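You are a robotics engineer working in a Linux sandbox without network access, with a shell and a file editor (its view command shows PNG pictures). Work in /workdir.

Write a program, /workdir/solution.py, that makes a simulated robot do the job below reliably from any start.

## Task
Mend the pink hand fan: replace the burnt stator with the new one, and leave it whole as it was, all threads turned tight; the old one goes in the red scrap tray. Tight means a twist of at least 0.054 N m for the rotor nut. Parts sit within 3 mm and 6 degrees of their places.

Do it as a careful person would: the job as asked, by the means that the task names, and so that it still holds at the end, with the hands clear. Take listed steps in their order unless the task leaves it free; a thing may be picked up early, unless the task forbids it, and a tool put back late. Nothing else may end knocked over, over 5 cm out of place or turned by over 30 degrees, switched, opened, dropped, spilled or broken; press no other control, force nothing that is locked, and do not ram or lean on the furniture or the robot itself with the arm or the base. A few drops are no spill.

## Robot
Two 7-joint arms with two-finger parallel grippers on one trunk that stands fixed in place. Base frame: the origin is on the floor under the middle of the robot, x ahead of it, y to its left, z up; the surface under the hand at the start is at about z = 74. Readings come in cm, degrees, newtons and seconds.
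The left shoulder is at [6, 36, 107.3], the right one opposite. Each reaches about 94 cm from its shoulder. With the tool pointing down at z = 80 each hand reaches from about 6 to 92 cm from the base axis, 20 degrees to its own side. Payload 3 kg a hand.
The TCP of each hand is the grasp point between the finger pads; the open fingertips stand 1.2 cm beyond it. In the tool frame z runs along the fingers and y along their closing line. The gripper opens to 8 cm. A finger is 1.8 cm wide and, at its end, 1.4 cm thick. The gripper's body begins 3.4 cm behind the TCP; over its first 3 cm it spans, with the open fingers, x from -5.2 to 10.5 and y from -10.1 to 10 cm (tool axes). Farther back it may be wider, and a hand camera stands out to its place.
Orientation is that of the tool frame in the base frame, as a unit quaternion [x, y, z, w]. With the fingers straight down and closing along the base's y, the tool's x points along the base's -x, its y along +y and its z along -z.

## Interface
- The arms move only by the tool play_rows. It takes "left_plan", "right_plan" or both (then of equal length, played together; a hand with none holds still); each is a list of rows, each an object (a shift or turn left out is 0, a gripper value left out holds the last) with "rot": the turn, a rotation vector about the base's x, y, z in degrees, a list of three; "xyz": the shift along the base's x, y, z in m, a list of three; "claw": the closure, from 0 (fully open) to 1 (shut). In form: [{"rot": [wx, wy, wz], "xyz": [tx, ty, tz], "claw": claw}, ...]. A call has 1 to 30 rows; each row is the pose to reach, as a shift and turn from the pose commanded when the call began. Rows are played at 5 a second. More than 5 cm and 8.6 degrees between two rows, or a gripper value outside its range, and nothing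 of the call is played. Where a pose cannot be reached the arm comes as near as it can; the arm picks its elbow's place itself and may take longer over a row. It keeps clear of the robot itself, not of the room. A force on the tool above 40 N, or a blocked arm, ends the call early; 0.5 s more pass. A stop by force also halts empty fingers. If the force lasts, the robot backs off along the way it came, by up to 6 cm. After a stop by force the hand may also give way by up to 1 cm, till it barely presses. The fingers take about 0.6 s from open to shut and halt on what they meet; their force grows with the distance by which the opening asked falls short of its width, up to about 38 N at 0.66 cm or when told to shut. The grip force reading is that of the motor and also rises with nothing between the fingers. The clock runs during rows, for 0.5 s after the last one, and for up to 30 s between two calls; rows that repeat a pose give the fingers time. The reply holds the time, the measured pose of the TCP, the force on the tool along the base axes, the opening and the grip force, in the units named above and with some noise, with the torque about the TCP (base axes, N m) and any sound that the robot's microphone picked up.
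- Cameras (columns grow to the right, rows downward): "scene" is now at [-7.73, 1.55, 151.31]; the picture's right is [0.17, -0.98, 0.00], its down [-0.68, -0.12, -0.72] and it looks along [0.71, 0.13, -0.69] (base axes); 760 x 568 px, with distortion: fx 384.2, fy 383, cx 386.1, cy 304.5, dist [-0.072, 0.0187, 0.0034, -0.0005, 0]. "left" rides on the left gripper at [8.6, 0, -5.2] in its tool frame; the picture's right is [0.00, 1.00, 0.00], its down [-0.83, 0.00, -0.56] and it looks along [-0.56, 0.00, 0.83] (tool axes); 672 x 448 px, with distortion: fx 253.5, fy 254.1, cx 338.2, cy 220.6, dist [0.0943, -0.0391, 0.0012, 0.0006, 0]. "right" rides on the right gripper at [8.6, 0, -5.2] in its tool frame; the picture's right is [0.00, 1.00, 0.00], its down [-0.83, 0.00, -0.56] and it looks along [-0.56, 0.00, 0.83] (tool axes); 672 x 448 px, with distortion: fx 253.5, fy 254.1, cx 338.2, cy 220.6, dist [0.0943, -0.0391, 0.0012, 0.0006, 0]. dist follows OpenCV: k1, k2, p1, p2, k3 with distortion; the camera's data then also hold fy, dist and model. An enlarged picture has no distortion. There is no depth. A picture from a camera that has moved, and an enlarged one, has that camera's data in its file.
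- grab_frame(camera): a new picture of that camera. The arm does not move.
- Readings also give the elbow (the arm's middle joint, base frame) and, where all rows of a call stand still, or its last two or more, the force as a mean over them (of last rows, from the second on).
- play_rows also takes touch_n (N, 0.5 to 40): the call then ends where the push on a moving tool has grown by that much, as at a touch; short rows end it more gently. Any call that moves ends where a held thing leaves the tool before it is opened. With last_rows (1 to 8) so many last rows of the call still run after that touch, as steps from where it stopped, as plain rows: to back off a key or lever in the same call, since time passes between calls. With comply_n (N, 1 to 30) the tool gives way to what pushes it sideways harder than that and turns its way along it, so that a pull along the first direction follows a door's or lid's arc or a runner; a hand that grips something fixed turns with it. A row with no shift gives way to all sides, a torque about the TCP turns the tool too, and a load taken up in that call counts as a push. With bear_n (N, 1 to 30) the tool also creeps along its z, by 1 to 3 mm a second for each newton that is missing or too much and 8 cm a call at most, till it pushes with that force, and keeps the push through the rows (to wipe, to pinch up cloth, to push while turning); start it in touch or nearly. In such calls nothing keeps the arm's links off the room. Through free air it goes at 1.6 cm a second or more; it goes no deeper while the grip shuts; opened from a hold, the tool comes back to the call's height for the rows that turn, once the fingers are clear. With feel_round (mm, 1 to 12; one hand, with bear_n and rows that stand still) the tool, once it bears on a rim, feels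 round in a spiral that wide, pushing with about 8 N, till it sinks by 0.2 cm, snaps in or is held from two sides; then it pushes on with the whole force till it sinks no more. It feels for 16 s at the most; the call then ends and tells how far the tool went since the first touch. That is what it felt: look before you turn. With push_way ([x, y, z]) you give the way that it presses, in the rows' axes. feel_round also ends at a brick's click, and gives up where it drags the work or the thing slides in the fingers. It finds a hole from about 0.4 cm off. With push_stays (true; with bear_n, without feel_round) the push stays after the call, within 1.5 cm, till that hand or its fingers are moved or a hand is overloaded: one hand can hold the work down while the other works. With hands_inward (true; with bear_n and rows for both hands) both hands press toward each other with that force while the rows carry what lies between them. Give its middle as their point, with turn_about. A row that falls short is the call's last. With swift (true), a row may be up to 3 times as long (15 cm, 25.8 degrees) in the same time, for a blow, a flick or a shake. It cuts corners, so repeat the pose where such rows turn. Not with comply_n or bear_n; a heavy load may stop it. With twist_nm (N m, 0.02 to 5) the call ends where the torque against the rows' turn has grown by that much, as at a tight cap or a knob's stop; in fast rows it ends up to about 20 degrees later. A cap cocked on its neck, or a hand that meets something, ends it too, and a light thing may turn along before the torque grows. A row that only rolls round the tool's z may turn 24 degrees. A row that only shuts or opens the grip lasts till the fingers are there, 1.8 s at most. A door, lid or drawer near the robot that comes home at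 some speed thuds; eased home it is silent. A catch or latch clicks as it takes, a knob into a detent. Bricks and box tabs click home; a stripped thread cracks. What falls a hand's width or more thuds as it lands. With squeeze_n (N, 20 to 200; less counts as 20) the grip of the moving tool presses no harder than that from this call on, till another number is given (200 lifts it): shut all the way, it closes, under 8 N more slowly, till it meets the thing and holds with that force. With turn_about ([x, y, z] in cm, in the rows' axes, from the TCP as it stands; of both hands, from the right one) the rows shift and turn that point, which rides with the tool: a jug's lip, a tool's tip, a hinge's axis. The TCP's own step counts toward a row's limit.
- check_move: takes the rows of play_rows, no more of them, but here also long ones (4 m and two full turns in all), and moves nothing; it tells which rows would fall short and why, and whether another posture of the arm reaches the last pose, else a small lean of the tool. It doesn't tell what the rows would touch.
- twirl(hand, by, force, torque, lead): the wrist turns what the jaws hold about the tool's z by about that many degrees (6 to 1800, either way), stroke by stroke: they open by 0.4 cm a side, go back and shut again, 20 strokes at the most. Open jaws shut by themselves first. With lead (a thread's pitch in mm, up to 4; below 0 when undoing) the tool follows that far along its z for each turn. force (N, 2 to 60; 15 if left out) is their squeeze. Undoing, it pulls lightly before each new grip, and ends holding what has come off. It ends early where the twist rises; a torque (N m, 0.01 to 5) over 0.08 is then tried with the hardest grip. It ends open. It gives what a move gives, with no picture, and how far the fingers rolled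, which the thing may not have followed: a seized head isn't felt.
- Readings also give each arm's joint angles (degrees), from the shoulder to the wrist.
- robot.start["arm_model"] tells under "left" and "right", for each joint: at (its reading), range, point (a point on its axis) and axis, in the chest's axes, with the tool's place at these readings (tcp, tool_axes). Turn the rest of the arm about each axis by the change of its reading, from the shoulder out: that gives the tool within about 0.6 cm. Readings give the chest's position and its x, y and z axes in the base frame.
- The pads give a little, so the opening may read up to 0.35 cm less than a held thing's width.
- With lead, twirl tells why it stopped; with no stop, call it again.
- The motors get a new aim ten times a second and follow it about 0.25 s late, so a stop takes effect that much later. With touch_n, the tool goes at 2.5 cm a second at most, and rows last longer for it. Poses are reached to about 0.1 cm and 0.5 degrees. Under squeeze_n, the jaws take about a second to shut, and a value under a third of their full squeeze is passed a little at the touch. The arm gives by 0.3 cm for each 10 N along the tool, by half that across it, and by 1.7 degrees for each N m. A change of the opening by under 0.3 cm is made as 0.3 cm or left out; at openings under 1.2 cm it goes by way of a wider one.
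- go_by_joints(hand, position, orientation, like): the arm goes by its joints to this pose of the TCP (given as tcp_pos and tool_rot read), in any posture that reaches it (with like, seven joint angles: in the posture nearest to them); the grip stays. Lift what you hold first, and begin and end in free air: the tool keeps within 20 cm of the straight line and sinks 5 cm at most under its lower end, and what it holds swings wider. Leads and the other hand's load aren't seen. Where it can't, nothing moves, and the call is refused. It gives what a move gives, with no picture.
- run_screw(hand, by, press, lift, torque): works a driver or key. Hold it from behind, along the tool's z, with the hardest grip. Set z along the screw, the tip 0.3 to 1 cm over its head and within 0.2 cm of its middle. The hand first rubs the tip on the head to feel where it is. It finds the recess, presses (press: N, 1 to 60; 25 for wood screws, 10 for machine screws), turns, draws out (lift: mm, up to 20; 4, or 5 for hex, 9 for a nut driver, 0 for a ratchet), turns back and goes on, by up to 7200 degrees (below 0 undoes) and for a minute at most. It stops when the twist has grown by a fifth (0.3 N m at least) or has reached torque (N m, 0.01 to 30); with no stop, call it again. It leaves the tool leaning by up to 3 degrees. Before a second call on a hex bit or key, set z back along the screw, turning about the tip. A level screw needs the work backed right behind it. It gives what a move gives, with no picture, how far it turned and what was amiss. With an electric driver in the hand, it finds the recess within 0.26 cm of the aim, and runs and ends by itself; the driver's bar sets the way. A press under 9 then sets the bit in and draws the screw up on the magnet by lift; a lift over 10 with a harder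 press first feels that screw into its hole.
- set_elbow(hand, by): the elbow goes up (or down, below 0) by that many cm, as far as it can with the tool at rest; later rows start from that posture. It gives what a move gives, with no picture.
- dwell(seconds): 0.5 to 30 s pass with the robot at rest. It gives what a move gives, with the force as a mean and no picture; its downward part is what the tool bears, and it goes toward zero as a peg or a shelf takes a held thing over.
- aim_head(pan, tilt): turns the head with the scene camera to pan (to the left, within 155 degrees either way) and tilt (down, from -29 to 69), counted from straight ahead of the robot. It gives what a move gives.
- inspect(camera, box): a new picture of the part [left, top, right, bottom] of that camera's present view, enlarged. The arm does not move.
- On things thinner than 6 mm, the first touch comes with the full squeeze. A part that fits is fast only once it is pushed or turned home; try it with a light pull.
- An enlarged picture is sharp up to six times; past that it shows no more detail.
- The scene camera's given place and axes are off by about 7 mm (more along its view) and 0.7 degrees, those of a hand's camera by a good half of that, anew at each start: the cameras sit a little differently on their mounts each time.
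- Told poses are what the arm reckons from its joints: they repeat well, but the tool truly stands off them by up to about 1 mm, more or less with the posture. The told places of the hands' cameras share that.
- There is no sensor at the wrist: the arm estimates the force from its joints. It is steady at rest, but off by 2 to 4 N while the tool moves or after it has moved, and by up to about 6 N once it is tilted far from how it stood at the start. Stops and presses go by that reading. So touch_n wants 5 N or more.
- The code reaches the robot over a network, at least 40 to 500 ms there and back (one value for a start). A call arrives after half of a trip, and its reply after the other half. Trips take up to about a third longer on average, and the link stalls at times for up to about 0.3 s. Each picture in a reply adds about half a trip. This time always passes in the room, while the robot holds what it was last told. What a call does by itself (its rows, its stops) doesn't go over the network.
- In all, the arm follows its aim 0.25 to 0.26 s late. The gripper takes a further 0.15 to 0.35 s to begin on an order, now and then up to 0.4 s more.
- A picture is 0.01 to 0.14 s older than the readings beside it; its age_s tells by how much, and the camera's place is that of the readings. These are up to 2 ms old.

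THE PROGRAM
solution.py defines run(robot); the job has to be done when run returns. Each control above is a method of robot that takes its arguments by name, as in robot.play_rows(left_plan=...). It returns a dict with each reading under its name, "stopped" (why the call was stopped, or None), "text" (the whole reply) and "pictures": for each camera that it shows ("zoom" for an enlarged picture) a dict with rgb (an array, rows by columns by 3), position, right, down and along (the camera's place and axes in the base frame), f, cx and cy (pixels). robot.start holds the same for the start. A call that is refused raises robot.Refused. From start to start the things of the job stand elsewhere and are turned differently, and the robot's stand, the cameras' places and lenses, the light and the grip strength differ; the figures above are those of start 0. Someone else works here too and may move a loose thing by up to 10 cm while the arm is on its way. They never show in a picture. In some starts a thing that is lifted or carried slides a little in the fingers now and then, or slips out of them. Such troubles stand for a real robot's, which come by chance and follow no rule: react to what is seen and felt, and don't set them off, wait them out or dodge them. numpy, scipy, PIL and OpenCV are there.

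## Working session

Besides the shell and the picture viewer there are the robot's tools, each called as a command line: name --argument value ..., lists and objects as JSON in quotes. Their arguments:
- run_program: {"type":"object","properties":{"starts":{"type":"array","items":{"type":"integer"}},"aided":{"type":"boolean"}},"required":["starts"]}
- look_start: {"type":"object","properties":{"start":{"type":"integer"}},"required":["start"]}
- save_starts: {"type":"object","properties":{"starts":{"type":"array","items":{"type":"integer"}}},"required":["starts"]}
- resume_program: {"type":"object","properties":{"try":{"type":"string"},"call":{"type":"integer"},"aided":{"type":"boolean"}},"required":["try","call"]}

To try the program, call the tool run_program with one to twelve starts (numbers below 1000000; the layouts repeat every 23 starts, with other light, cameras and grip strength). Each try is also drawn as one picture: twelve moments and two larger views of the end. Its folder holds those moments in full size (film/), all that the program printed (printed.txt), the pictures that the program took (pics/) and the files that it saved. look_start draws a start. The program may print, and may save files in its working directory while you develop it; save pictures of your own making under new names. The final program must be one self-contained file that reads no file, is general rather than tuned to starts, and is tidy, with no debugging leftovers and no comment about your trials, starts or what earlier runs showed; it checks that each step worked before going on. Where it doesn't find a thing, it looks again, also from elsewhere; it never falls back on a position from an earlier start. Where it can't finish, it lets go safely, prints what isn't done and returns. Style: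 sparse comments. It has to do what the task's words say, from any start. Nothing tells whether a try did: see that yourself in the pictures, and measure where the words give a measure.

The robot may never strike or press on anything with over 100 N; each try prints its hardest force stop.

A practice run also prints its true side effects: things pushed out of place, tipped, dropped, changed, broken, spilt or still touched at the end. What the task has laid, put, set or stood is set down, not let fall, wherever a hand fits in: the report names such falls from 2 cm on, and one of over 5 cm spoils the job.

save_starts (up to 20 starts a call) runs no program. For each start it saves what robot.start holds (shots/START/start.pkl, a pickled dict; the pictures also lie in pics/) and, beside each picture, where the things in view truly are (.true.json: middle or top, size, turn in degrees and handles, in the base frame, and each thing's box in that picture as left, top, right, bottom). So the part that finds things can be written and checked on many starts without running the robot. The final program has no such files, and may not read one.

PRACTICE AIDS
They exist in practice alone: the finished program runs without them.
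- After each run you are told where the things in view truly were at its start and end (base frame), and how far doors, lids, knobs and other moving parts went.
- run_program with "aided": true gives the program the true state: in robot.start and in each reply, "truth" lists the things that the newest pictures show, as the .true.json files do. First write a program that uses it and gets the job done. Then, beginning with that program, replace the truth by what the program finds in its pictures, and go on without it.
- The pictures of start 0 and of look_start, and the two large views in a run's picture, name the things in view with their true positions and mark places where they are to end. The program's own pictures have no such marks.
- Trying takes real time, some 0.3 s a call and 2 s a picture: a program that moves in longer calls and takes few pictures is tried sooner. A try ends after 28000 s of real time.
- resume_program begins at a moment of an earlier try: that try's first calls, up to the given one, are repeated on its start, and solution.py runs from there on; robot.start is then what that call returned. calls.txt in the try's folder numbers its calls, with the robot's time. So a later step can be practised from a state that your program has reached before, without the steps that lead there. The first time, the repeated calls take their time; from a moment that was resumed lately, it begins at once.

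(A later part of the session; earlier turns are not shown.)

```bash
cd /workdir && ls . dev runs | head -120 && wc -l src/* && cat src/1_core.py
```

```text
.:
dev
pics
runs
shots
solution.py
src
start0
view

dev:
bad.sh
base.py
build.sh
e1.py
e10.py
e11.py
e12.py
e13.py
e14.py
e15.py
e16.py
e17.py
e18.py
e2.py
e3.py
e4.py
e5.py
e6.py
e7.py
e8.py
e9.py
err0.npy
err13.npy
err17.npy
err19.npy
err3.npy
geo.py
hook.py
k1.py
kin.py
last.sh
lg.sh
lib.py
loc.py
lump.py
mk.sh
mont.py
src_v1
src_v2
sum.sh
t1.py
t10.py
t11.py
t12.py
t13.py
t14.py
t2.py
t20.py
t21.py
t22.py
t23.py
t3.py
t4.py
t5.py
t6.py
t7.py
t8.py
t9.py
vt.py
x1.py
x2.py
x3.py
x4.py
x5.py
xbad.py
xdata.py
xdrop.py

runs:
003_start0
004_start0
005_start0
006_start0
007_start0
008_start0
009_start0
010_start0
011_start0
012_start0
013_start0
014_start0
015_start0
016_start0
017_start0
018_start0
019_start0
020_start0
021_start0
022_start0
023_start0
023_start13
023_start17
023_start19
023_start3
023_start8
024_start0
025_start0
025_start1
025_start19
026_start0
026_start1
026_start19
027_start1
027_start13
027_start14
027_start17
027_start19
027_start2
027_start3
  276 src/1_core.py
  267 src/2_vision.py
  118 src/3_room.py
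  648 src/4_job.py
 1309 total
"""Replace the burnt stator of the pink hand fan and close the fan again.

Lengths are in cm and angles in degrees, in the base frame unless said otherwise.
"""
import copy
import time
from collections import namedtuple
from contextlib import suppress
from itertools import product

import cv2
import numpy as np
from scipy.ndimage import gaussian_filter, gaussian_filter1d, maximum_filter
from scipy.optimize import least_squares
from scipy.spatial.transform import Rotation

BENCH = 74.0
UP = np.array([0.0, 0.0, 1.0])
NO_ERROR = np.zeros(6)


class Trouble(Exception):
    """A step can't be done."""


class Mishap(Trouble):
    """The part in work is not where it should be, and was last near the given place."""

    def __init__(self, message, place):
        super().__init__(message)
        self.place = place


def at(xy, z):
    return np.array([xy[0], xy[1], z], float)


def way(angle):
    a = np.radians(angle)
    return np.stack([np.cos(a), np.sin(a), 0 * a], -1)


def bearing(v):
    return np.degrees(np.arctan2(v[1], v[0]))


def apart(a, b):
    return np.linalg.norm(np.asarray(a)[..., :2] - np.asarray(b)[..., :2], axis=-1)


def unit(v):
    return v / np.linalg.norm(v)


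def tilt(normal):
    return np.degrees(np.arctan2(np.hypot(*normal[:2]), normal[2]))


def tipped(normal):
    """Axes with z along the normal and a level y."""
    return Rotation.from_euler('ZY', [bearing(normal), tilt(normal)], degrees=True).as_matrix()


def wrap(angle, period=360.0):
    return (angle + period / 2) % period - period / 2


def attitude(yaw, lean=0.0, roll=0.0):
    """Tool axes. All zero: fingers down, camera toward the robot; lean tips the fingers toward the yaw."""
    return Rotation.from_euler('ZYZ', [yaw, -lean, roll], degrees=True).as_matrix() @ np.diag([-1.0, 1.0, -1.0])


def circle(radius, height=0.0, arc=180, step=0, count=72):
    """Edge points of a level circle: x, y, z, the bearing of the normal, how far round from the
    far side the edge shows, and the sign of the outward step in brightness (0 for either)."""
    return np.array([[*(radius * way(b))[:2], height, b, arc, step] for b in np.arange(count) * 360 / count])


def rectangle(length, width):
    sides = zip((0, 90, 180, 270), (length, width) * 2, (width, length) * 2)
    return np.array([[*(out / 2 * way(b) + t * long * way(b + 90))[:2], 0, b, 180, 0]
                     for b, out, long in sides for t in np.linspace(-0.45, 0.45, 20)])


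class Part:
    """A round part. Its outline and its place refer to the middle of its top face.
    A pattern (depth under the top, radii, repeats in a turn) shows how it is turned."""

    def __init__(self, name, outline, step, radius, height, seat, width, opening, above, pattern=None, underside=None):
        self.name, self.outline, self.step, self.pattern, self.underside = name, outline, step, pattern, underside
        self.radius, self.height, self.seat = radius, height, BENCH + seat
        self.width, self.opening, self.above = width, opening, above


STATOR_TOP = np.r_[circle(0.44, step=1, count=36), circle(0.6, step=-1, count=36),
                   circle(1.03, step=1, count=48), circle(1.18, step=-1, count=48)]
GUARD = Part('guard', np.r_[circle(3.75, -1.18, step=1), circle(4.59, -1.25, arc=100), circle(1.43, count=36),
                            circle(1.55, -0.12, count=36)],
             step=0.04, radius=4.6, height=1.9, seat=6.55, width=3.0, opening=4.8, above=0.5)
NUT = Part('nut', np.r_[circle(0.726), circle(0.868, -0.14)],
           step=0.02, radius=1.0, height=1.0, seat=5.92, width=1.82, opening=2.8, above=0.45,
           underside=np.r_[circle(0.27, count=48), circle(0.88)])
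ROTOR = Part('rotor', np.r_[circle(0.284, -0.03, step=1, count=36), circle(1.42), circle(1.52, -0.1)],
             step=0.025, radius=3.6, height=1.95, seat=4.75, width=2.96, opening=4.0, above=0.52,
             pattern=(1.3, [2.8, 3.0, 3.2], 5))
BURNT, NEW = (Part(name, STATOR_TOP, step=0.025, radius=1.2, height=1.03, seat=3.71, width=2.3, opening=3.2, above=0.42,
                   pattern=(0, [1.08, 1.13], 6), underside=np.r_[circle(0.42, count=36), circle(1.2, count=48)])
              for name in ('burnt stator', 'new stator'))
LABEL, LABEL_Z, LABEL_TO_AXIS = rectangle(3.0, 2.1), BENCH + 4.4, 9.8
RIM, RIM_Z = np.r_[circle(4.03, step=1, count=120), circle(4.52, 0.06, arc=70)], BENCH + 4.95
BASKET_Z, SHAFT_TOP, PITCH, THREAD = BENCH + 1.6, BENCH + 5.7, 0.08, 6 * 360
NUT_START = NUT.seat + PITCH * THREAD / 360


class View:
    """A picture with its camera, corrected by the camera's mounting error."""

    def __init__(self, picture, error=NO_ERROR):
        self.picture = picture
        self.rgb = cv2.GaussianBlur(np.asarray(picture['rgb'], np.float32), (0, 0), 0.7)
        self.focal = np.array([picture['f'], picture.get('fy', picture['f'])])
        self.middle = np.array([picture['cx'], picture['cy']])
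        self.dist = np.array(picture.get('dist', np.zeros(5)), float)
        self.told = Rotation.from_matrix(np.array([picture[k] for k in ('right', 'down', 'along')]).T).as_matrix()
        self.correct(error)

    def correct(self, error):
        self.origin = np.array(self.picture['position'], float) + self.told @ error[:3]
        self.axes = self.told @ Rotation.from_rotvec(error[3:], degrees=True).as_matrix()

    def rays(self, points):
        return (np.asarray(points, float) - self.origin) @ self.axes

    def onto(self, rays, z):
        d = rays @ self.axes.T
        return self.origin + d * ((z - self.origin[2]) / d[..., 2:])

    def pixels(self, points):
        return project(self.rays(points), self.focal, self.middle, self.dist)

    def sample(self, points):
        """Colours at a 2-d array of points; NaN outside the picture."""
        uv = self.pixels(points).astype(np.float32)
        return cv2.remap(self.rgb, uv[..., 0], uv[..., 1], cv2.INTER_LINEAR, borderValue=[np.nan] * 3)


def project(rays, focal, middle, dist):
    x, y = np.moveaxis(np.clip(rays[..., :2] / np.maximum(rays[..., 2:], 1e-3), -3, 3), -1, 0)
    k1, k2, p1, p2, _ = dist
    r = np.minimum(x * x + y * y, 2.6)
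    g = 1 + r * (k1 + r * k2)
    return np.stack([x * g + 2 * p1 * x * y + p2 * (r + 2 * x * x),
                     y * g + 2 * p2 * x * y + p1 * (r + 2 * y * y)], -1) * focal + middle


def path(poses, step):
    """Straight lines through poses (x, y, z, yaw, lean, roll), cut into rows; the first pose is left out."""
    pieces = []
    for start, end in zip(poses, poses[1:]):
        shift, turn = np.linalg.norm((end - start)[:3]), np.abs(end - start)[3:].sum()
        rolling = turn > 100 and shift < 0.3 and not (start[4] or end[4])
        count = max(1, int(np.ceil(max(shift / step, turn / (20 if rolling else 7.5)) - 1e-6)))
        pieces.append(np.linspace(start, end, count + 1)[1:])
    return np.concatenate(pieces)


class Hand:
    """One arm: moves to absolute poses by keeping track of the pose last commanded."""

    def __init__(self, robot, name):
        self.robot, self.name = robot, name
        self.side = 1 if name == 'left' else -1
        self.shoulder = np.array(robot.start['chest position']) + robot.start['arm_model'][name]['point'][0]
        self.read(robot.start)
        self.aim, self.aim_axes = self.tcp, self.axes
        self.angles = np.array([bearing(-self.axes[:, 0]), 0.0, 0.0])
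        self.lens = View(robot.start['pictures'][name])
        self.mount = (self.lens.origin - self.tcp) @ self.axes, self.axes.T @ self.lens.told
        self.error = NO_ERROR
        self.load, self.held, self.hang = None, np.zeros(3), 0.0

    def read(self, reply):
        self.reply = reply
        self.tcp = np.array(reply[self.name + '_tcp_pos'], float)
        self.axes = Rotation.from_quat(reply[self.name + '_tool_rot']).as_matrix()
        self.opening = reply[self.name + '_gripper_width']
        self.force = np.array(reply[self.name + '_ft_force'], float)

    def heard(self, *sounds):
        lines = [line for line in self.reply['text'].splitlines() if 'heard' in line]
        return any(sound in line for line in lines for sound in sounds)

    def play(self, rows, **options):
        self.read(self.robot.play_rows(**{self.name + '_plan': rows}, **options))
        stopped = self.reply['stopped']
        if stopped or 'bear_n' in options:
            self.aim, self.aim_axes = self.tcp, self.axes
        if self.load and (self.opening < self.load.width - 0.45 or 'left the tool' in (stopped or '')):
            part, self.load = self.load, None
            self.aim, self.aim_axes = self.tcp, self.axes
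            raise Mishap(f'the {part.name} slipped out of the fingers', self.tcp)
        return stopped

    def follow(self, poses, opening=None, **options):
        """Play the poses; returns whether something stopped the hand on its way."""
        for batch in np.array_split(poses, -(-len(poses) // 30)):
            rows = [{'xyz': ((pose[:3] - self.aim) / 100).tolist(),
                     'rot': Rotation.from_matrix(attitude(*pose[3:]) @ self.aim_axes.T).as_rotvec(degrees=True).tolist(),
                     **({} if opening is None else {'claw': 1 - opening / 8})} for pose in batch]
            try:
                stopped = self.play(rows, **options)
            finally:
                self.angles = min([*batch[::-1, 3:], self.angles], key=lambda a: np.linalg.norm(attitude(*a) - self.axes))
            place = batch[-1, :3]
            if stopped or np.linalg.norm(self.tcp - place) > 0.6:
                self.aim, self.aim_axes = self.tcp, self.axes
                return True
            self.angles = batch[-1, 3:]
            self.aim, self.aim_axes = place + 0.3 * (self.tcp - place), attitude(*self.angles)
        return False

    def move(self, point=None, yaw=None, lean=None, roll=None, step=4.0, **options):
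        angles = [old if new is None else new for old, new in zip(self.angles, (yaw, lean, roll))]
        return self.follow(path([np.r_[self.aim, self.angles], np.r_[self.aim if point is None else point, angles]], step), **options)

    def held_up(self):
        return Trouble(f'the {self.name} hand was held up: {self.reply["stopped"] or "out of reach"}')

    def go(self, *pose, **options):
        if self.move(*pose, **options):
            raise self.held_up()

    def lower(self, z, step=0.15):
        """Sink till the hand touches something or the TCP is at z; returns whether it touched."""
        return self.move(at(self.aim, z), step=step, touch_n=5)

    def open(self, opening):
        self.load = None
        self.play([{'claw': 1 - opening / 8}])

    def grip(self, part, squeeze=20):
        self.play([{'claw': 1.0}], squeeze_n=squeeze)
        if abs(self.opening - part.width) < 0.25:
            self.load, self.held, self.hang = part, np.array([0, 0, part.above]), part.above + part.height
        return self.load is part

    def spare_reach(self, point, axes):
        """How much farther the wrist could get from the shoulder in that pose."""
        to_shoulder = self.shoulder - (point - 20.7 * axes[:, 2])
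        along = to_shoulder @ axes[:, 2]
        return 71.9 - np.hypot(np.sqrt((to_shoulder ** 2).sum(-1) - along ** 2) - 8.8, along)

    def yaw_range(self, point):
        return sorted(bearing(point - self.shoulder) + self.side * np.array([80, -180]))

    def view(self, take):
        """Take a picture once the hand has settled; it also tells where the hand has come to rest."""
        time.sleep(0.3)
        picture = take()
        view = View(picture, self.error)
        self.axes = view.told @ self.mount[1].T
        self.tcp = picture['position'] - self.axes @ self.mount[0]
        return view

    def look(self):
        return self.view(lambda: self.robot.grab_frame(camera=self.name)['pictures'][self.name])

    def zoom(self, point, radius):
        """An enlarged picture of what lies within radius of the point."""
        ray = ((point - self.tcp) @ self.axes - self.mount[0]) @ self.mount[1]
        height, width = self.lens.rgb.shape[:2]
        size = np.array([width, height])
        half = np.clip(self.lens.focal[0] * radius / ray[2] / height, 1 / 12, 1 / 2) * size
        middle = np.clip(project(ray, self.lens.focal, self.lens.middle, self.lens.dist), half, size - half)
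        box = np.r_[middle - half, middle + half].round().astype(int).tolist()
        return self.view(lambda: self.robot.inspect(camera=self.name, box=box)['pictures']['zoom'])
```

```bash
cd /workdir && cat src/2_vision.py
```

```text
def grid(centre, half, step):
    g = np.arange(-round(half / step), round(half / step) + 1) * step
    return centre + np.stack([*np.meshgrid(g, g, indexing='ij'), np.zeros((len(g), len(g)))], -1)


def redness(rgb):
    return np.log((rgb[..., 0] + 8) / (rgb[..., 1] + 8))


def blueness(rgb):
    return np.log((rgb[..., 2] + 8) / (rgb[..., 1] + 8))


def is_mat(rgb):
    return (redness(rgb) < -0.17) & (blueness(rgb) < 0.17)


def blobs(mask):
    count, labels = cv2.connectedComponents(mask.astype(np.uint8))
    return [labels == i for i in range(1, count)]


def find_fixture(view):
    """Rough place of the red label on the fan's handle and the fan's heading, or None."""
    points = grid(np.array([65, 0, LABEL_Z]), 45, 0.25)
    rgb = view.sample(points)
    along, across = np.meshgrid(np.arange(-10, 16.5, 1), np.arange(-10, 10.5, 1))
    plate = (np.abs(across) < 5.5) & (along > -5.5)
    around = (np.abs(across) > 7.5) | (along < -7.5)
    red = gaussian_filter(np.nan_to_num(redness(rgb)), 3)
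    best, found = 1.6, None
    for label in points[(red == maximum_filter(red, 15)) & (red > 0.1)]:
        for heading in range(-60, 61, 4):
            mat = is_mat(view.sample(at(label, BENCH + 0.5) + along[..., None] * way(heading)
                                     + across[..., None] * way(heading + 90)))
            score = 1 - mat[plate].mean() + mat[around].mean() - abs(heading) / 2000
            if score > best:
                best, found = score, (label, heading)
    return found


def facing(outline, view, centre, turn):
    """Offsets, normals and brightness steps of the edge points that show in this view."""
    angle = np.abs(wrap(outline[:, 3] + turn - bearing(centre - view.origin)))
    shown = outline[angle <= outline[:, 4]]
    return Rotation.from_euler('z', turn, degrees=True).apply(shown[:, :3]), way(shown[:, 3] + turn), shown[:, 5]


def search(view, outline, near, within, turns, step):
    """The best match of the outline on a level grid around near: score, centre and turn."""
    k = int(within / step)
    half = (k + 2) * step + np.linalg.norm(outline[:, :2], axis=1).max()
    slopes = {}
    for height in set(outline[:, 2]):
        plan = np.log(view.sample(grid(near + height * UP, half, step)) + 20)
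        slopes[height] = [np.nan_to_num(gaussian_filter(plan, (1, 1, 0), order=o)) * 12 for o in ((1, 0, 0), (0, 1, 0))]
    best = (-1, near, 0)
    for turn in turns:
        offsets, normals, signs = facing(outline, view, near, turn)
        total = 0
        for offset, (nx, ny, _), sign in zip(offsets, normals, signs):
            i, j = round(half / step) + np.round(offset[:2] / step).astype(int)
            dx, dy = (s[i - k:i + k + 1, j - k:j + k + 1] for s in slopes[min(slopes, key=lambda h: abs(h - offset[2]))])
            across, along = dx * nx + dy * ny, dy * nx - dx * ny
            strength = np.maximum(sign * across.mean(2), 0) if sign else np.abs(across).max(2)
            total = total + np.tanh(strength) - 0.7 * np.tanh(np.abs(along).max(2))
        i, j = np.unravel_index(total.argmax(), total.shape)
        if total.max() / len(signs) > best[0]:
            best = (total.max() / len(signs), near + step * np.array([i - k, j - k, 0]), turn)
    return best


def trace(view, points, normals, signs, reach):
    """The picture's edges next to the points, along their normals, and which of them were found."""
    step = np.linalg.norm(points.mean(0) - view.origin) / view.focal[0] / 2
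    shifts = np.arange(-int(reach / step) - 6, int(reach / step) + 7) * step
    tangents = np.cross(UP, normals)
    profiles = np.mean([view.sample((points + t * step * tangents)[:, None] + shifts[:, None] * normals[:, None])
                        for t in (-4, -2, 0, 2, 4)], axis=0)
    slope = np.nan_to_num(gaussian_filter1d(profiles, 1.6, axis=1, order=1, mode='nearest'))
    strength = np.linalg.norm(slope, axis=2) * (signs[:, None] * slope.sum(2) >= 0)
    before, here, after = strength[:, :-2], strength[:, 1:-1], strength[:, 2:]
    nearness = np.exp(-(shifts[1:-1] / reach) ** 2) * (np.abs(shifts[1:-1]) <= reach)
    merit = ((here > before) & (here >= after) & (here > 0.6)) * np.sqrt(here) * nearness
    best = np.arange(len(points)), merit.argmax(1)
    fraction = 0.5 * (before - after)[best] / np.minimum((before - 2 * here + after)[best], -1e-6)
    return points + normals * (shifts[1:-1][best[1]] + np.clip(fraction, -1, 1) * step)[:, None], merit[best] > 0


class Sighting:
    """Where an outline lies in a view. Its height is taken from its size as far as depth (cm) allows."""

    def __init__(self, view, outline, near, within, depth=0.02, turns=(0,), step=0.03):
        self.view, near = view, np.array(near, float)
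        sight = (near - view.origin) / (near - view.origin)[2]
        size = np.linalg.norm(outline[:, :2], axis=1).max()
        rung = 2 * step * (view.origin - near)[2] / size
        lifts = np.arange(-int(depth / rung + 0.5), int(depth / rung + 0.5) + 1) * rung
        self.score, self.centre, self.turn = max(
            (search(view, outline, near + lift * sight, within, turns, step) for lift in lifts), key=lambda m: m[0])
        self.share = 0.0
        for reach in (3 * step, 2 * step, 1.3 * step):
            offsets, normals, signs = facing(outline, view, self.centre, self.turn)
            edges, found = trace(view, self.centre + offsets, normals, signs, reach)
            if found.sum() < 8:
                return
            rays, offsets, normals = view.rays(edges[found]), offsets[found], normals[found]

            def misfit(x):
                shift = view.onto(rays, x[2] + offsets[:, 2:]) - x[:3] - offsets - np.radians(x[3]) * np.cross(UP, offsets)
                return np.r_[(shift * normals).sum(1) / (step / 3), 3 * (x[2] - near[2]) / depth, x[3] / 5]

            fit = least_squares(misfit, np.r_[self.centre, 0], loss=robust_but_for(2))
            self.centre, self.turn = fit.x[:3], self.turn + fit.x[3]
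            self.share = (np.abs(fit.fun[:-2]) < 1.5).sum() / len(signs)


def robust_but_for(last):
    """Cauchy loss for least_squares that leaves the last residuals, the priors, squared."""
    def loss(z):
        rho = np.array([np.log1p(z), 1 / (1 + z), -1 / (1 + z) ** 2])
        rho[:, -last:] = [z[-last:], np.ones(last), np.zeros(last)]
        return rho
    return loss


def mounting_error(sightings):
    """The camera's error of place and turn that makes its sightings of the label agree, and their scatter."""
    views, rays = [copy.copy(s.view) for s in sightings], [s.view.rays(s.centre) for s in sightings]

    def misfit(x):
        out = [x[:3] / 0.6, x[3:6] / 0.4]
        for view, ray in zip(views, rays):
            view.correct(x[:6])
            off = view.rays(at(x[6:], LABEL_Z)) - ray
            out.append((off - 0.7 * ray * (ray @ off) / (ray @ ray)) / 0.015)
        return np.concatenate(out)

    fit = least_squares(misfit, np.r_[NO_ERROR, sightings[0].centre[:2]], loss='soft_l1', f_scale=2)
    return fit.x[:6], at(fit.x[6:], LABEL_Z), np.abs(fit.fun[6:]).max() * 0.015


def bright_bearing(view, top, depth, radii, order, arc=180):
    """Bearing of a bright place of a pattern that repeats order times round a ring, on the camera's side."""
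    bearings = bearing(view.origin - top) + np.arange(-arc, arc, 2.0)
    level = np.log(view.sample(top - depth * UP + np.array(radii)[:, None, None] * way(bearings)).mean(2) + 20).mean(0)
    wave = np.nansum((level - np.nanmean(level)) * np.exp(1j * order * np.radians(bearings)))
    return np.degrees(np.angle(wave)) / order


def bench_plan(view, centre, half, step, z=BENCH):
    """Points of a level grid and their colours; NaN where the picture ends or the fingers begin."""
    points = grid(at(centre, z), half, step)
    rgb, rays = view.sample(points), view.rays(points)
    rgb[rays[..., 1] > 0.24 * rays[..., 2]] = np.nan
    return points, rgb


def find_box(view, near, within, top, coloured, area):
    """Middle and long direction of a coloured box on the bench, or None."""
    masks = []
    for z in (top, BENCH + 0.2):
        points, rgb = bench_plan(view, near, within, 0.2, z)
        masks.append(cv2.morphologyEx(coloured(rgb).astype(np.uint8), cv2.MORPH_CLOSE, np.ones((3, 3))))
    for blob in sorted(blobs(masks[0] & masks[1]), key=np.sum, reverse=True)[:3]:
        middle, size, angle = cv2.minAreaRect(points[blob][:, :2].astype(np.float32))
        if 0.6 < size[0] * size[1] / area < 1.3 and blob.sum() * 0.2 ** 2 > 0.5 * area:
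            return at(middle, BENCH), angle + (90 if size[1] > size[0] else 0)
    return None


def find_tray(view, near, within):
    return find_box(view, near, within, BENCH + 3, lambda rgb: redness(rgb) > 0.55, 125)


def dark_area(view, middle, long):
    """How much of the tray's floor is covered by something dark that is not red."""
    along, across = np.meshgrid(np.arange(-5.4, 5.5, 0.2), np.arange(-4, 4.1, 0.2))
    rgb = view.sample(at(middle, BENCH + 1.2) + along[..., None] * way(long) + across[..., None] * way(long + 90))
    return ((rgb[..., 0] < 0.5 * np.nanmedian(rgb[..., 0])) & (redness(rgb) < 0.7)).sum() * 0.2 ** 2


def find_leaflet(view, axis, heading):
    """Middle, backward direction and half width of the foot of the stand behind the fan, or None."""
    ahead, across = np.meshgrid(np.arange(8, 26, 0.2), np.arange(-40, 40, 0.5))
    points = at(axis, BENCH) + ahead[..., None] * way(heading) + across[..., None] * way(heading + 90)
    rgb = view.sample(points)
    board = cv2.erode((~is_mat(rgb) & np.isfinite(rgb[..., 0])).astype(np.uint8), np.ones((1, 17)), anchor=(0, 0))
    rays = view.rays(points)
    board[rays[..., 1] > 0.24 * rays[..., 2]] = 0
    feet = np.array([p[b.argmax()] for p, b in zip(points, board) if b.any() and not b[0]])
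    best = []
    for a, b in zip(feet, feet[16:]):
        on_line = feet[np.abs(np.cross(feet - a, b - a)[:, 2]) < 0.4 * apart(a, b)]
        best = max(best, on_line, key=len)
    if len(best) < 24:
        return None
    along = np.linalg.svd(best - best.mean(0))[2][0]
    ends = (best - best.mean(0)) @ along
    back = heading + wrap(bearing(along) + 90 - heading, 180)
    return best.mean(0) + along * (ends.min() + ends.max()) / 2, back, np.ptp(ends) / 2


def lumps(view, centre, part):
    """Places where something of about the part's size stands out from the plain mat, likeliest first."""
    points, rgb = bench_plan(view, centre, 38, 0.2, BENCH + part.height / 2)
    dx, dy = (np.nan_to_num(gaussian_filter(np.log(rgb + 20), (1, 1, 0), order=o)) for o in ((1, 0, 0), (0, 1, 0)))
    xx, xy, yy = (gaussian_filter((a * b).sum(2), 3 * part.radius) for a, b in ((dx, dx), (dx, dy), (dy, dy)))
    score = xx + yy - np.hypot(xx - yy, 2 * xy)
    peaks = (score == maximum_filter(score, int(15 * part.radius))) & (score > 0.06 ** 2)
    ring = (part.radius + np.array([1.2, 2]))[:, None, None] * way(np.arange(0, 360, 10))
    return [point for point in points[peaks][np.argsort(-score[peaks])]
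            if (redness(view.sample(point + ring)) < -0.08).mean() > 0.55]


def edge_maps(view, sigma):
    """For twelve directions in the picture, how well an edge runs that way at each pixel."""
    dx, dy = (12 * sigma * gaussian_filter(np.log(view.rgb + 20), (sigma, sigma, 0), order=o) for o in ((0, 1, 0), (1, 0, 0)))
    strength = np.array([np.tanh(np.abs(dx * c + dy * s).max(2)) for c, s, _ in way(np.arange(0, 180, 15))])
    return np.pad(np.roll(strength, 6, 0) - 0.7 * strength, ((0, 0), (1, 1), (1, 1))).astype(np.float32)


def pose_match(views, maps, part, middles, normal, thin=1):
    """How well the undistorted views show the part at each of the middles, its top facing along the normal."""
    axes, total, count = tipped(normal), 0, 0
    faces = [(part.outline, axes), (part.underside, axes * [1, -1, -1])]
    for (view, edges), (outline, face) in product(zip(views, maps), faces):
        if outline is None:
            continue
        outline, sight = outline[::thin], unit(view.origin - middles.mean(0))
        walls, outer = way(outline[:, 3]) @ face.T, apart(outline, 0 * UP) > 0.45 * part.width
        shown = (face[:, 2] @ sight > 0.2) | outer & (walls @ sight > 0.2)
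        offsets = ((outline[shown, :3] + part.height / 2 * UP) @ face.T @ view.axes).astype(np.float32)
        centres, tangents = view.rays(middles).astype(np.float32), np.cross(face[:, 2], walls[shown]) @ view.axes
        rays = centres.mean(0) + offsets
        direction = np.round(bearing((tangents - rays * tangents[:, 2:] / rays[:, 2:]).T) / 15).astype(int) % 12
        x, y, z = (centres[:, i, None] + offsets[:, i] for i in range(3))
        u = np.clip(x / z * view.focal[0] + view.middle[0] + 1.5, 0, edges.shape[2] - 1).astype(int)
        v = np.clip(y / z * view.focal[1] + view.middle[1] + 1.5, 0, edges.shape[1] - 1).astype(int)
        total, count = total + edges[direction, v, u].sum(1), count + shown.sum()
    return total / (count + 60 / thin)


def find_pose(views, part, middles, step):
    """Score, middle and normal of the part's best match in any posture near one of the middles."""
    rises = 1 - (np.arange(120) + 0.5) / 60
    normals = np.r_[[UP, -UP], way(137.508 * np.arange(120)) * np.sqrt(1 - rises ** 2)[:, None] + rises[:, None] * UP]
    coarse, fine = ([edge_maps(view, blur * view.focal[0] / view.rays(middles.mean(0))[2]) for view in views]
                    for blur in (step / 2, 0.05))
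    guesses, matches = [], []
    for normal in normals[normals[:, 2] > 0.3] if part.underside is None else normals:
        scores = pose_match(views, coarse, part, middles, normal, thin=4)
        for _ in range(3):
            guesses.append((scores.max(), middles[scores.argmax()], normal))
            scores[np.linalg.norm(middles - guesses[-1][1], axis=1) < 1] = -1
    shifts = np.array(list(product((0, -1, 1), repeat=3)))
    for _, middle, normal in sorted(guesses, key=lambda g: -g[0])[:25]:
        for maps, size in zip([coarse] * 2 + [fine] * 5, (0.6, 0.4, 0.3, 0.3, 0.2, 0.15, 0.1)):
            places = middle + size * step * shifts
            leans = [unit(n) for n in normal + 0.25 * size * shifts[::3] @ tipped(normal).T]
            scores = np.array([pose_match(views, maps, part, places, lean) for lean in leans])
            i, j = np.unravel_index(scores.argmax(), scores.shape)
            normal, middle = leans[i], places[j]
        matches.append((scores.max(), middle, normal))
    return max(matches, key=lambda m: m[0])
```

```bash
cd /workdir && cat src/3_room.py
```

```text
Block = namedtuple('Block', 'centre heading length width top radius bore slope', defaults=(0.0, 0.0, 0.0))
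LEANS = sorted(range(-40, 41, 2), key=abs)


def post(centre, radius, top, bore=0.0):
    return Block(centre, 0, 0, 0, top, radius, bore)


def clearance(points, blocks):
    """Distance of each point from the nearest block. A block's length and width are half sizes."""
    least = np.full(points.shape[:-1], 99.0)
    for b in blocks:
        offset = points - at(b.centre, BENCH)
        along = np.abs(offset @ way(b.heading) - b.slope * offset[..., 2]) - b.length
        across = np.abs(offset @ way(b.heading + 90)) - b.width
        level = np.hypot(np.maximum(along, 0), np.maximum(across, 0)) + np.minimum(np.maximum(along, across), 0)
        level = np.maximum(level - b.radius, b.bore - level) if b.bore else level - b.radius
        over = points[..., 2] - b.top
        least = np.minimum(least, np.hypot(np.maximum(level, 0), np.maximum(over, 0)) + np.minimum(np.maximum(level, over), 0))
    return least


def box_points(*spans, pitch=1.5):
    lines = [np.linspace(a, b, int(np.ceil(abs(b - a) / pitch)) + 1) for a, b in spans]
    points = np.stack(np.meshgrid(*lines), -1).reshape(-1, 3)
    return points[np.any([np.isin(points[:, i], span) for i, span in enumerate(spans)], axis=0)]


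# The gripper's housing, its flange, the two things that stand out from it, and the wrist, in tool axes.
HOUSING = np.r_[box_points((-2.4, 2.4), (-10.2, 10.2), (-6, -3.5)),
                box_points((-3.2, 3.2), (-10.2, 10.2), (-11, -8), pitch=3.3),
                box_points((-5.3, -3), (-1.9, 1.9), (-8.4, -4.2)),
                box_points((7, 10.7), (-2, 2), (-8.4, -4.8)),
                box_points((-5, 5), (-5, 5), (-28, -11), pitch=5)]


def finger_points(opening):
    finger = np.r_[box_points((-0.9, 0.9), (0, 1.4), (-0.6, 1.2), pitch=0.9), box_points((-1.4, 1.4), (1, 2.9), (-3.4, -2.6))]
    finger = finger + [0, opening / 2, 0]
    return np.r_[finger, finger * [1, -1, 1]]


def hand_clearance(points, axes, opening, blocks):
    """How far the hand stays from the blocks with its TCP at each point, and its housing from the bench."""
    housing, fingers = (points[..., None, :] + shape @ axes.T for shape in (HOUSING, finger_points(opening)))
    return np.min([clearance(housing, blocks).min(-1), clearance(fingers, blocks).min(-1),
                   housing[..., 2].min(-1) - BENCH], axis=0)


def lowest_clear(hand, poses, blocks):
    """For each pose the least height at which the hand and its load pass over the blocks."""
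    part = hand.load
    under = -(hand.hang if part else 1.2) * UP
    load = under + np.r_[np.zeros((1, 3)), (part.radius if part else 0) * way(np.arange(0, 360, 20))]
    ladder = BENCH + 3.2 - under[2] + np.arange(0, 16, 0.4)
    heights = []
    for pose in poses:
        points = at(pose, 0) + ladder[:, None] * UP
        room = np.minimum(hand_clearance(points, attitude(*pose[3:]), hand.opening, blocks),
                          clearance(points[:, None] + load, blocks).min(-1))
        heights.append(ladder[np.minimum(room, 0.9).argmax()])
    return maximum_filter(heights, 3)


def grip_point(spots, part, yaw, lean):
    """The TCP for gripping the part with its top at the spot, the fingertips clear of what it stands on."""
    axes = attitude(yaw, lean)
    rise = max(part.above, 0.2 - 1.2 * axes[2, 2] + 0.9 * abs(axes[2, 0]) - part.height)
    return spots - 0.9 * axes[:, 2] * [1, 1, 0] + rise * UP


def plan_grip(hand, part, spots, blocks, yaw_wish, leans=LEANS):
    """The best pose for holding the part at one of the spots (the first ones preferred): merit, spot, yaw, lean."""
    spots, best = np.array(spots), (-np.inf, None, 0, 0)
    low, high = hand.yaw_range(spots[0])
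    yaws = [y for y in yaw_wish + np.arange(-360, 360, 5 if len(spots) == 1 else 15) if low - 5 <= y <= high + 5]
    for lean in leans:
        for yaw in sorted(yaws, key=lambda y: abs(y - yaw_wish)):
            axes, points = attitude(yaw, lean), grip_point(spots, part, yaw, lean)
            reach = hand.spare_reach(points, axes)
            cost = (0.5 * bool(lean) + abs(lean) / 30 + abs(yaw - yaw_wish) / 600 + np.arange(len(spots)) / 80
                    + np.maximum(0.5 - reach, 0))
            within = (reach > 0.05) & (-cost > best[0])
            if not within.any():
                continue
            room = hand_clearance(points[within], axes, part.opening, blocks)
            merit = np.where(room > -0.3, 2 * np.minimum(room - 1.3, 0) - cost[within], -np.inf)
            if merit.max() > best[0]:
                best = (merit.max(), spots[within][merit.argmax()], yaw, lean)
    return best


def plan_righting(hand, part, middle, normal, blocks):
    """The best way to grip the part as it lies and tip it toward upright: merit, TCP, yaw, lean and last lean."""
    best, opening, small = (-np.inf, None, 0, 0, 0), part.width + 0.6, part.underside is not None
    top = middle + normal * part.height / 2
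    offsets = np.array([[x, 0, z] for x in (0, -0.3, 0.3, -0.6, 0.6) for z in (0.5, 0.7, 0.9, 1.05)])
    low, high = hand.yaw_range(middle)
    yaws = [y for y in bearing(normal) + np.arange(-540, 540, 10) if low - 5 <= y <= high + 5]
    for lean, yaw in product(sorted(range(-50, 31, 5), key=abs), yaws):
        axes, ahead = attitude(yaw, lean), np.degrees(np.arctan2(normal @ way(yaw), normal[2]))
        askew = abs(axes[:, 1] @ normal)
        last = min(np.clip(lean + ahead, -50, 30), -50, 30, key=lambda end: abs(wrap(ahead + lean - end)))
        points = (middle if small else top - 0.3 * normal) - offsets @ axes.T
        cost = (abs(wrap(ahead + lean - last)) / 15 + 6 * askew + (abs(lean) + abs(last)) / 150
                + 0.5 * np.abs(offsets[:, 0]) + offsets[:, 2] + 30 * np.maximum(0.5 - hand.spare_reach(points, axes), 0))
        if askew > 0.25 or -cost.min() < best[0]:
            continue
        fingers = points[:, None] + finger_points(opening) @ axes.T
        room = np.minimum(hand_clearance(points, axes, opening, blocks), fingers[..., 2].min(1) - BENCH + 0.1)
        if not small:
            room = np.minimum(room, ((fingers - top) @ normal).min(1) + 1.0)
        merit = np.where(room > -0.2, 8 * np.minimum(room - 0.25, 0) - cost, -np.inf)
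        if merit.max() > best[0]:
            best = (merit.max(), points[merit.argmax()], yaw, lean, last)
    return best
```

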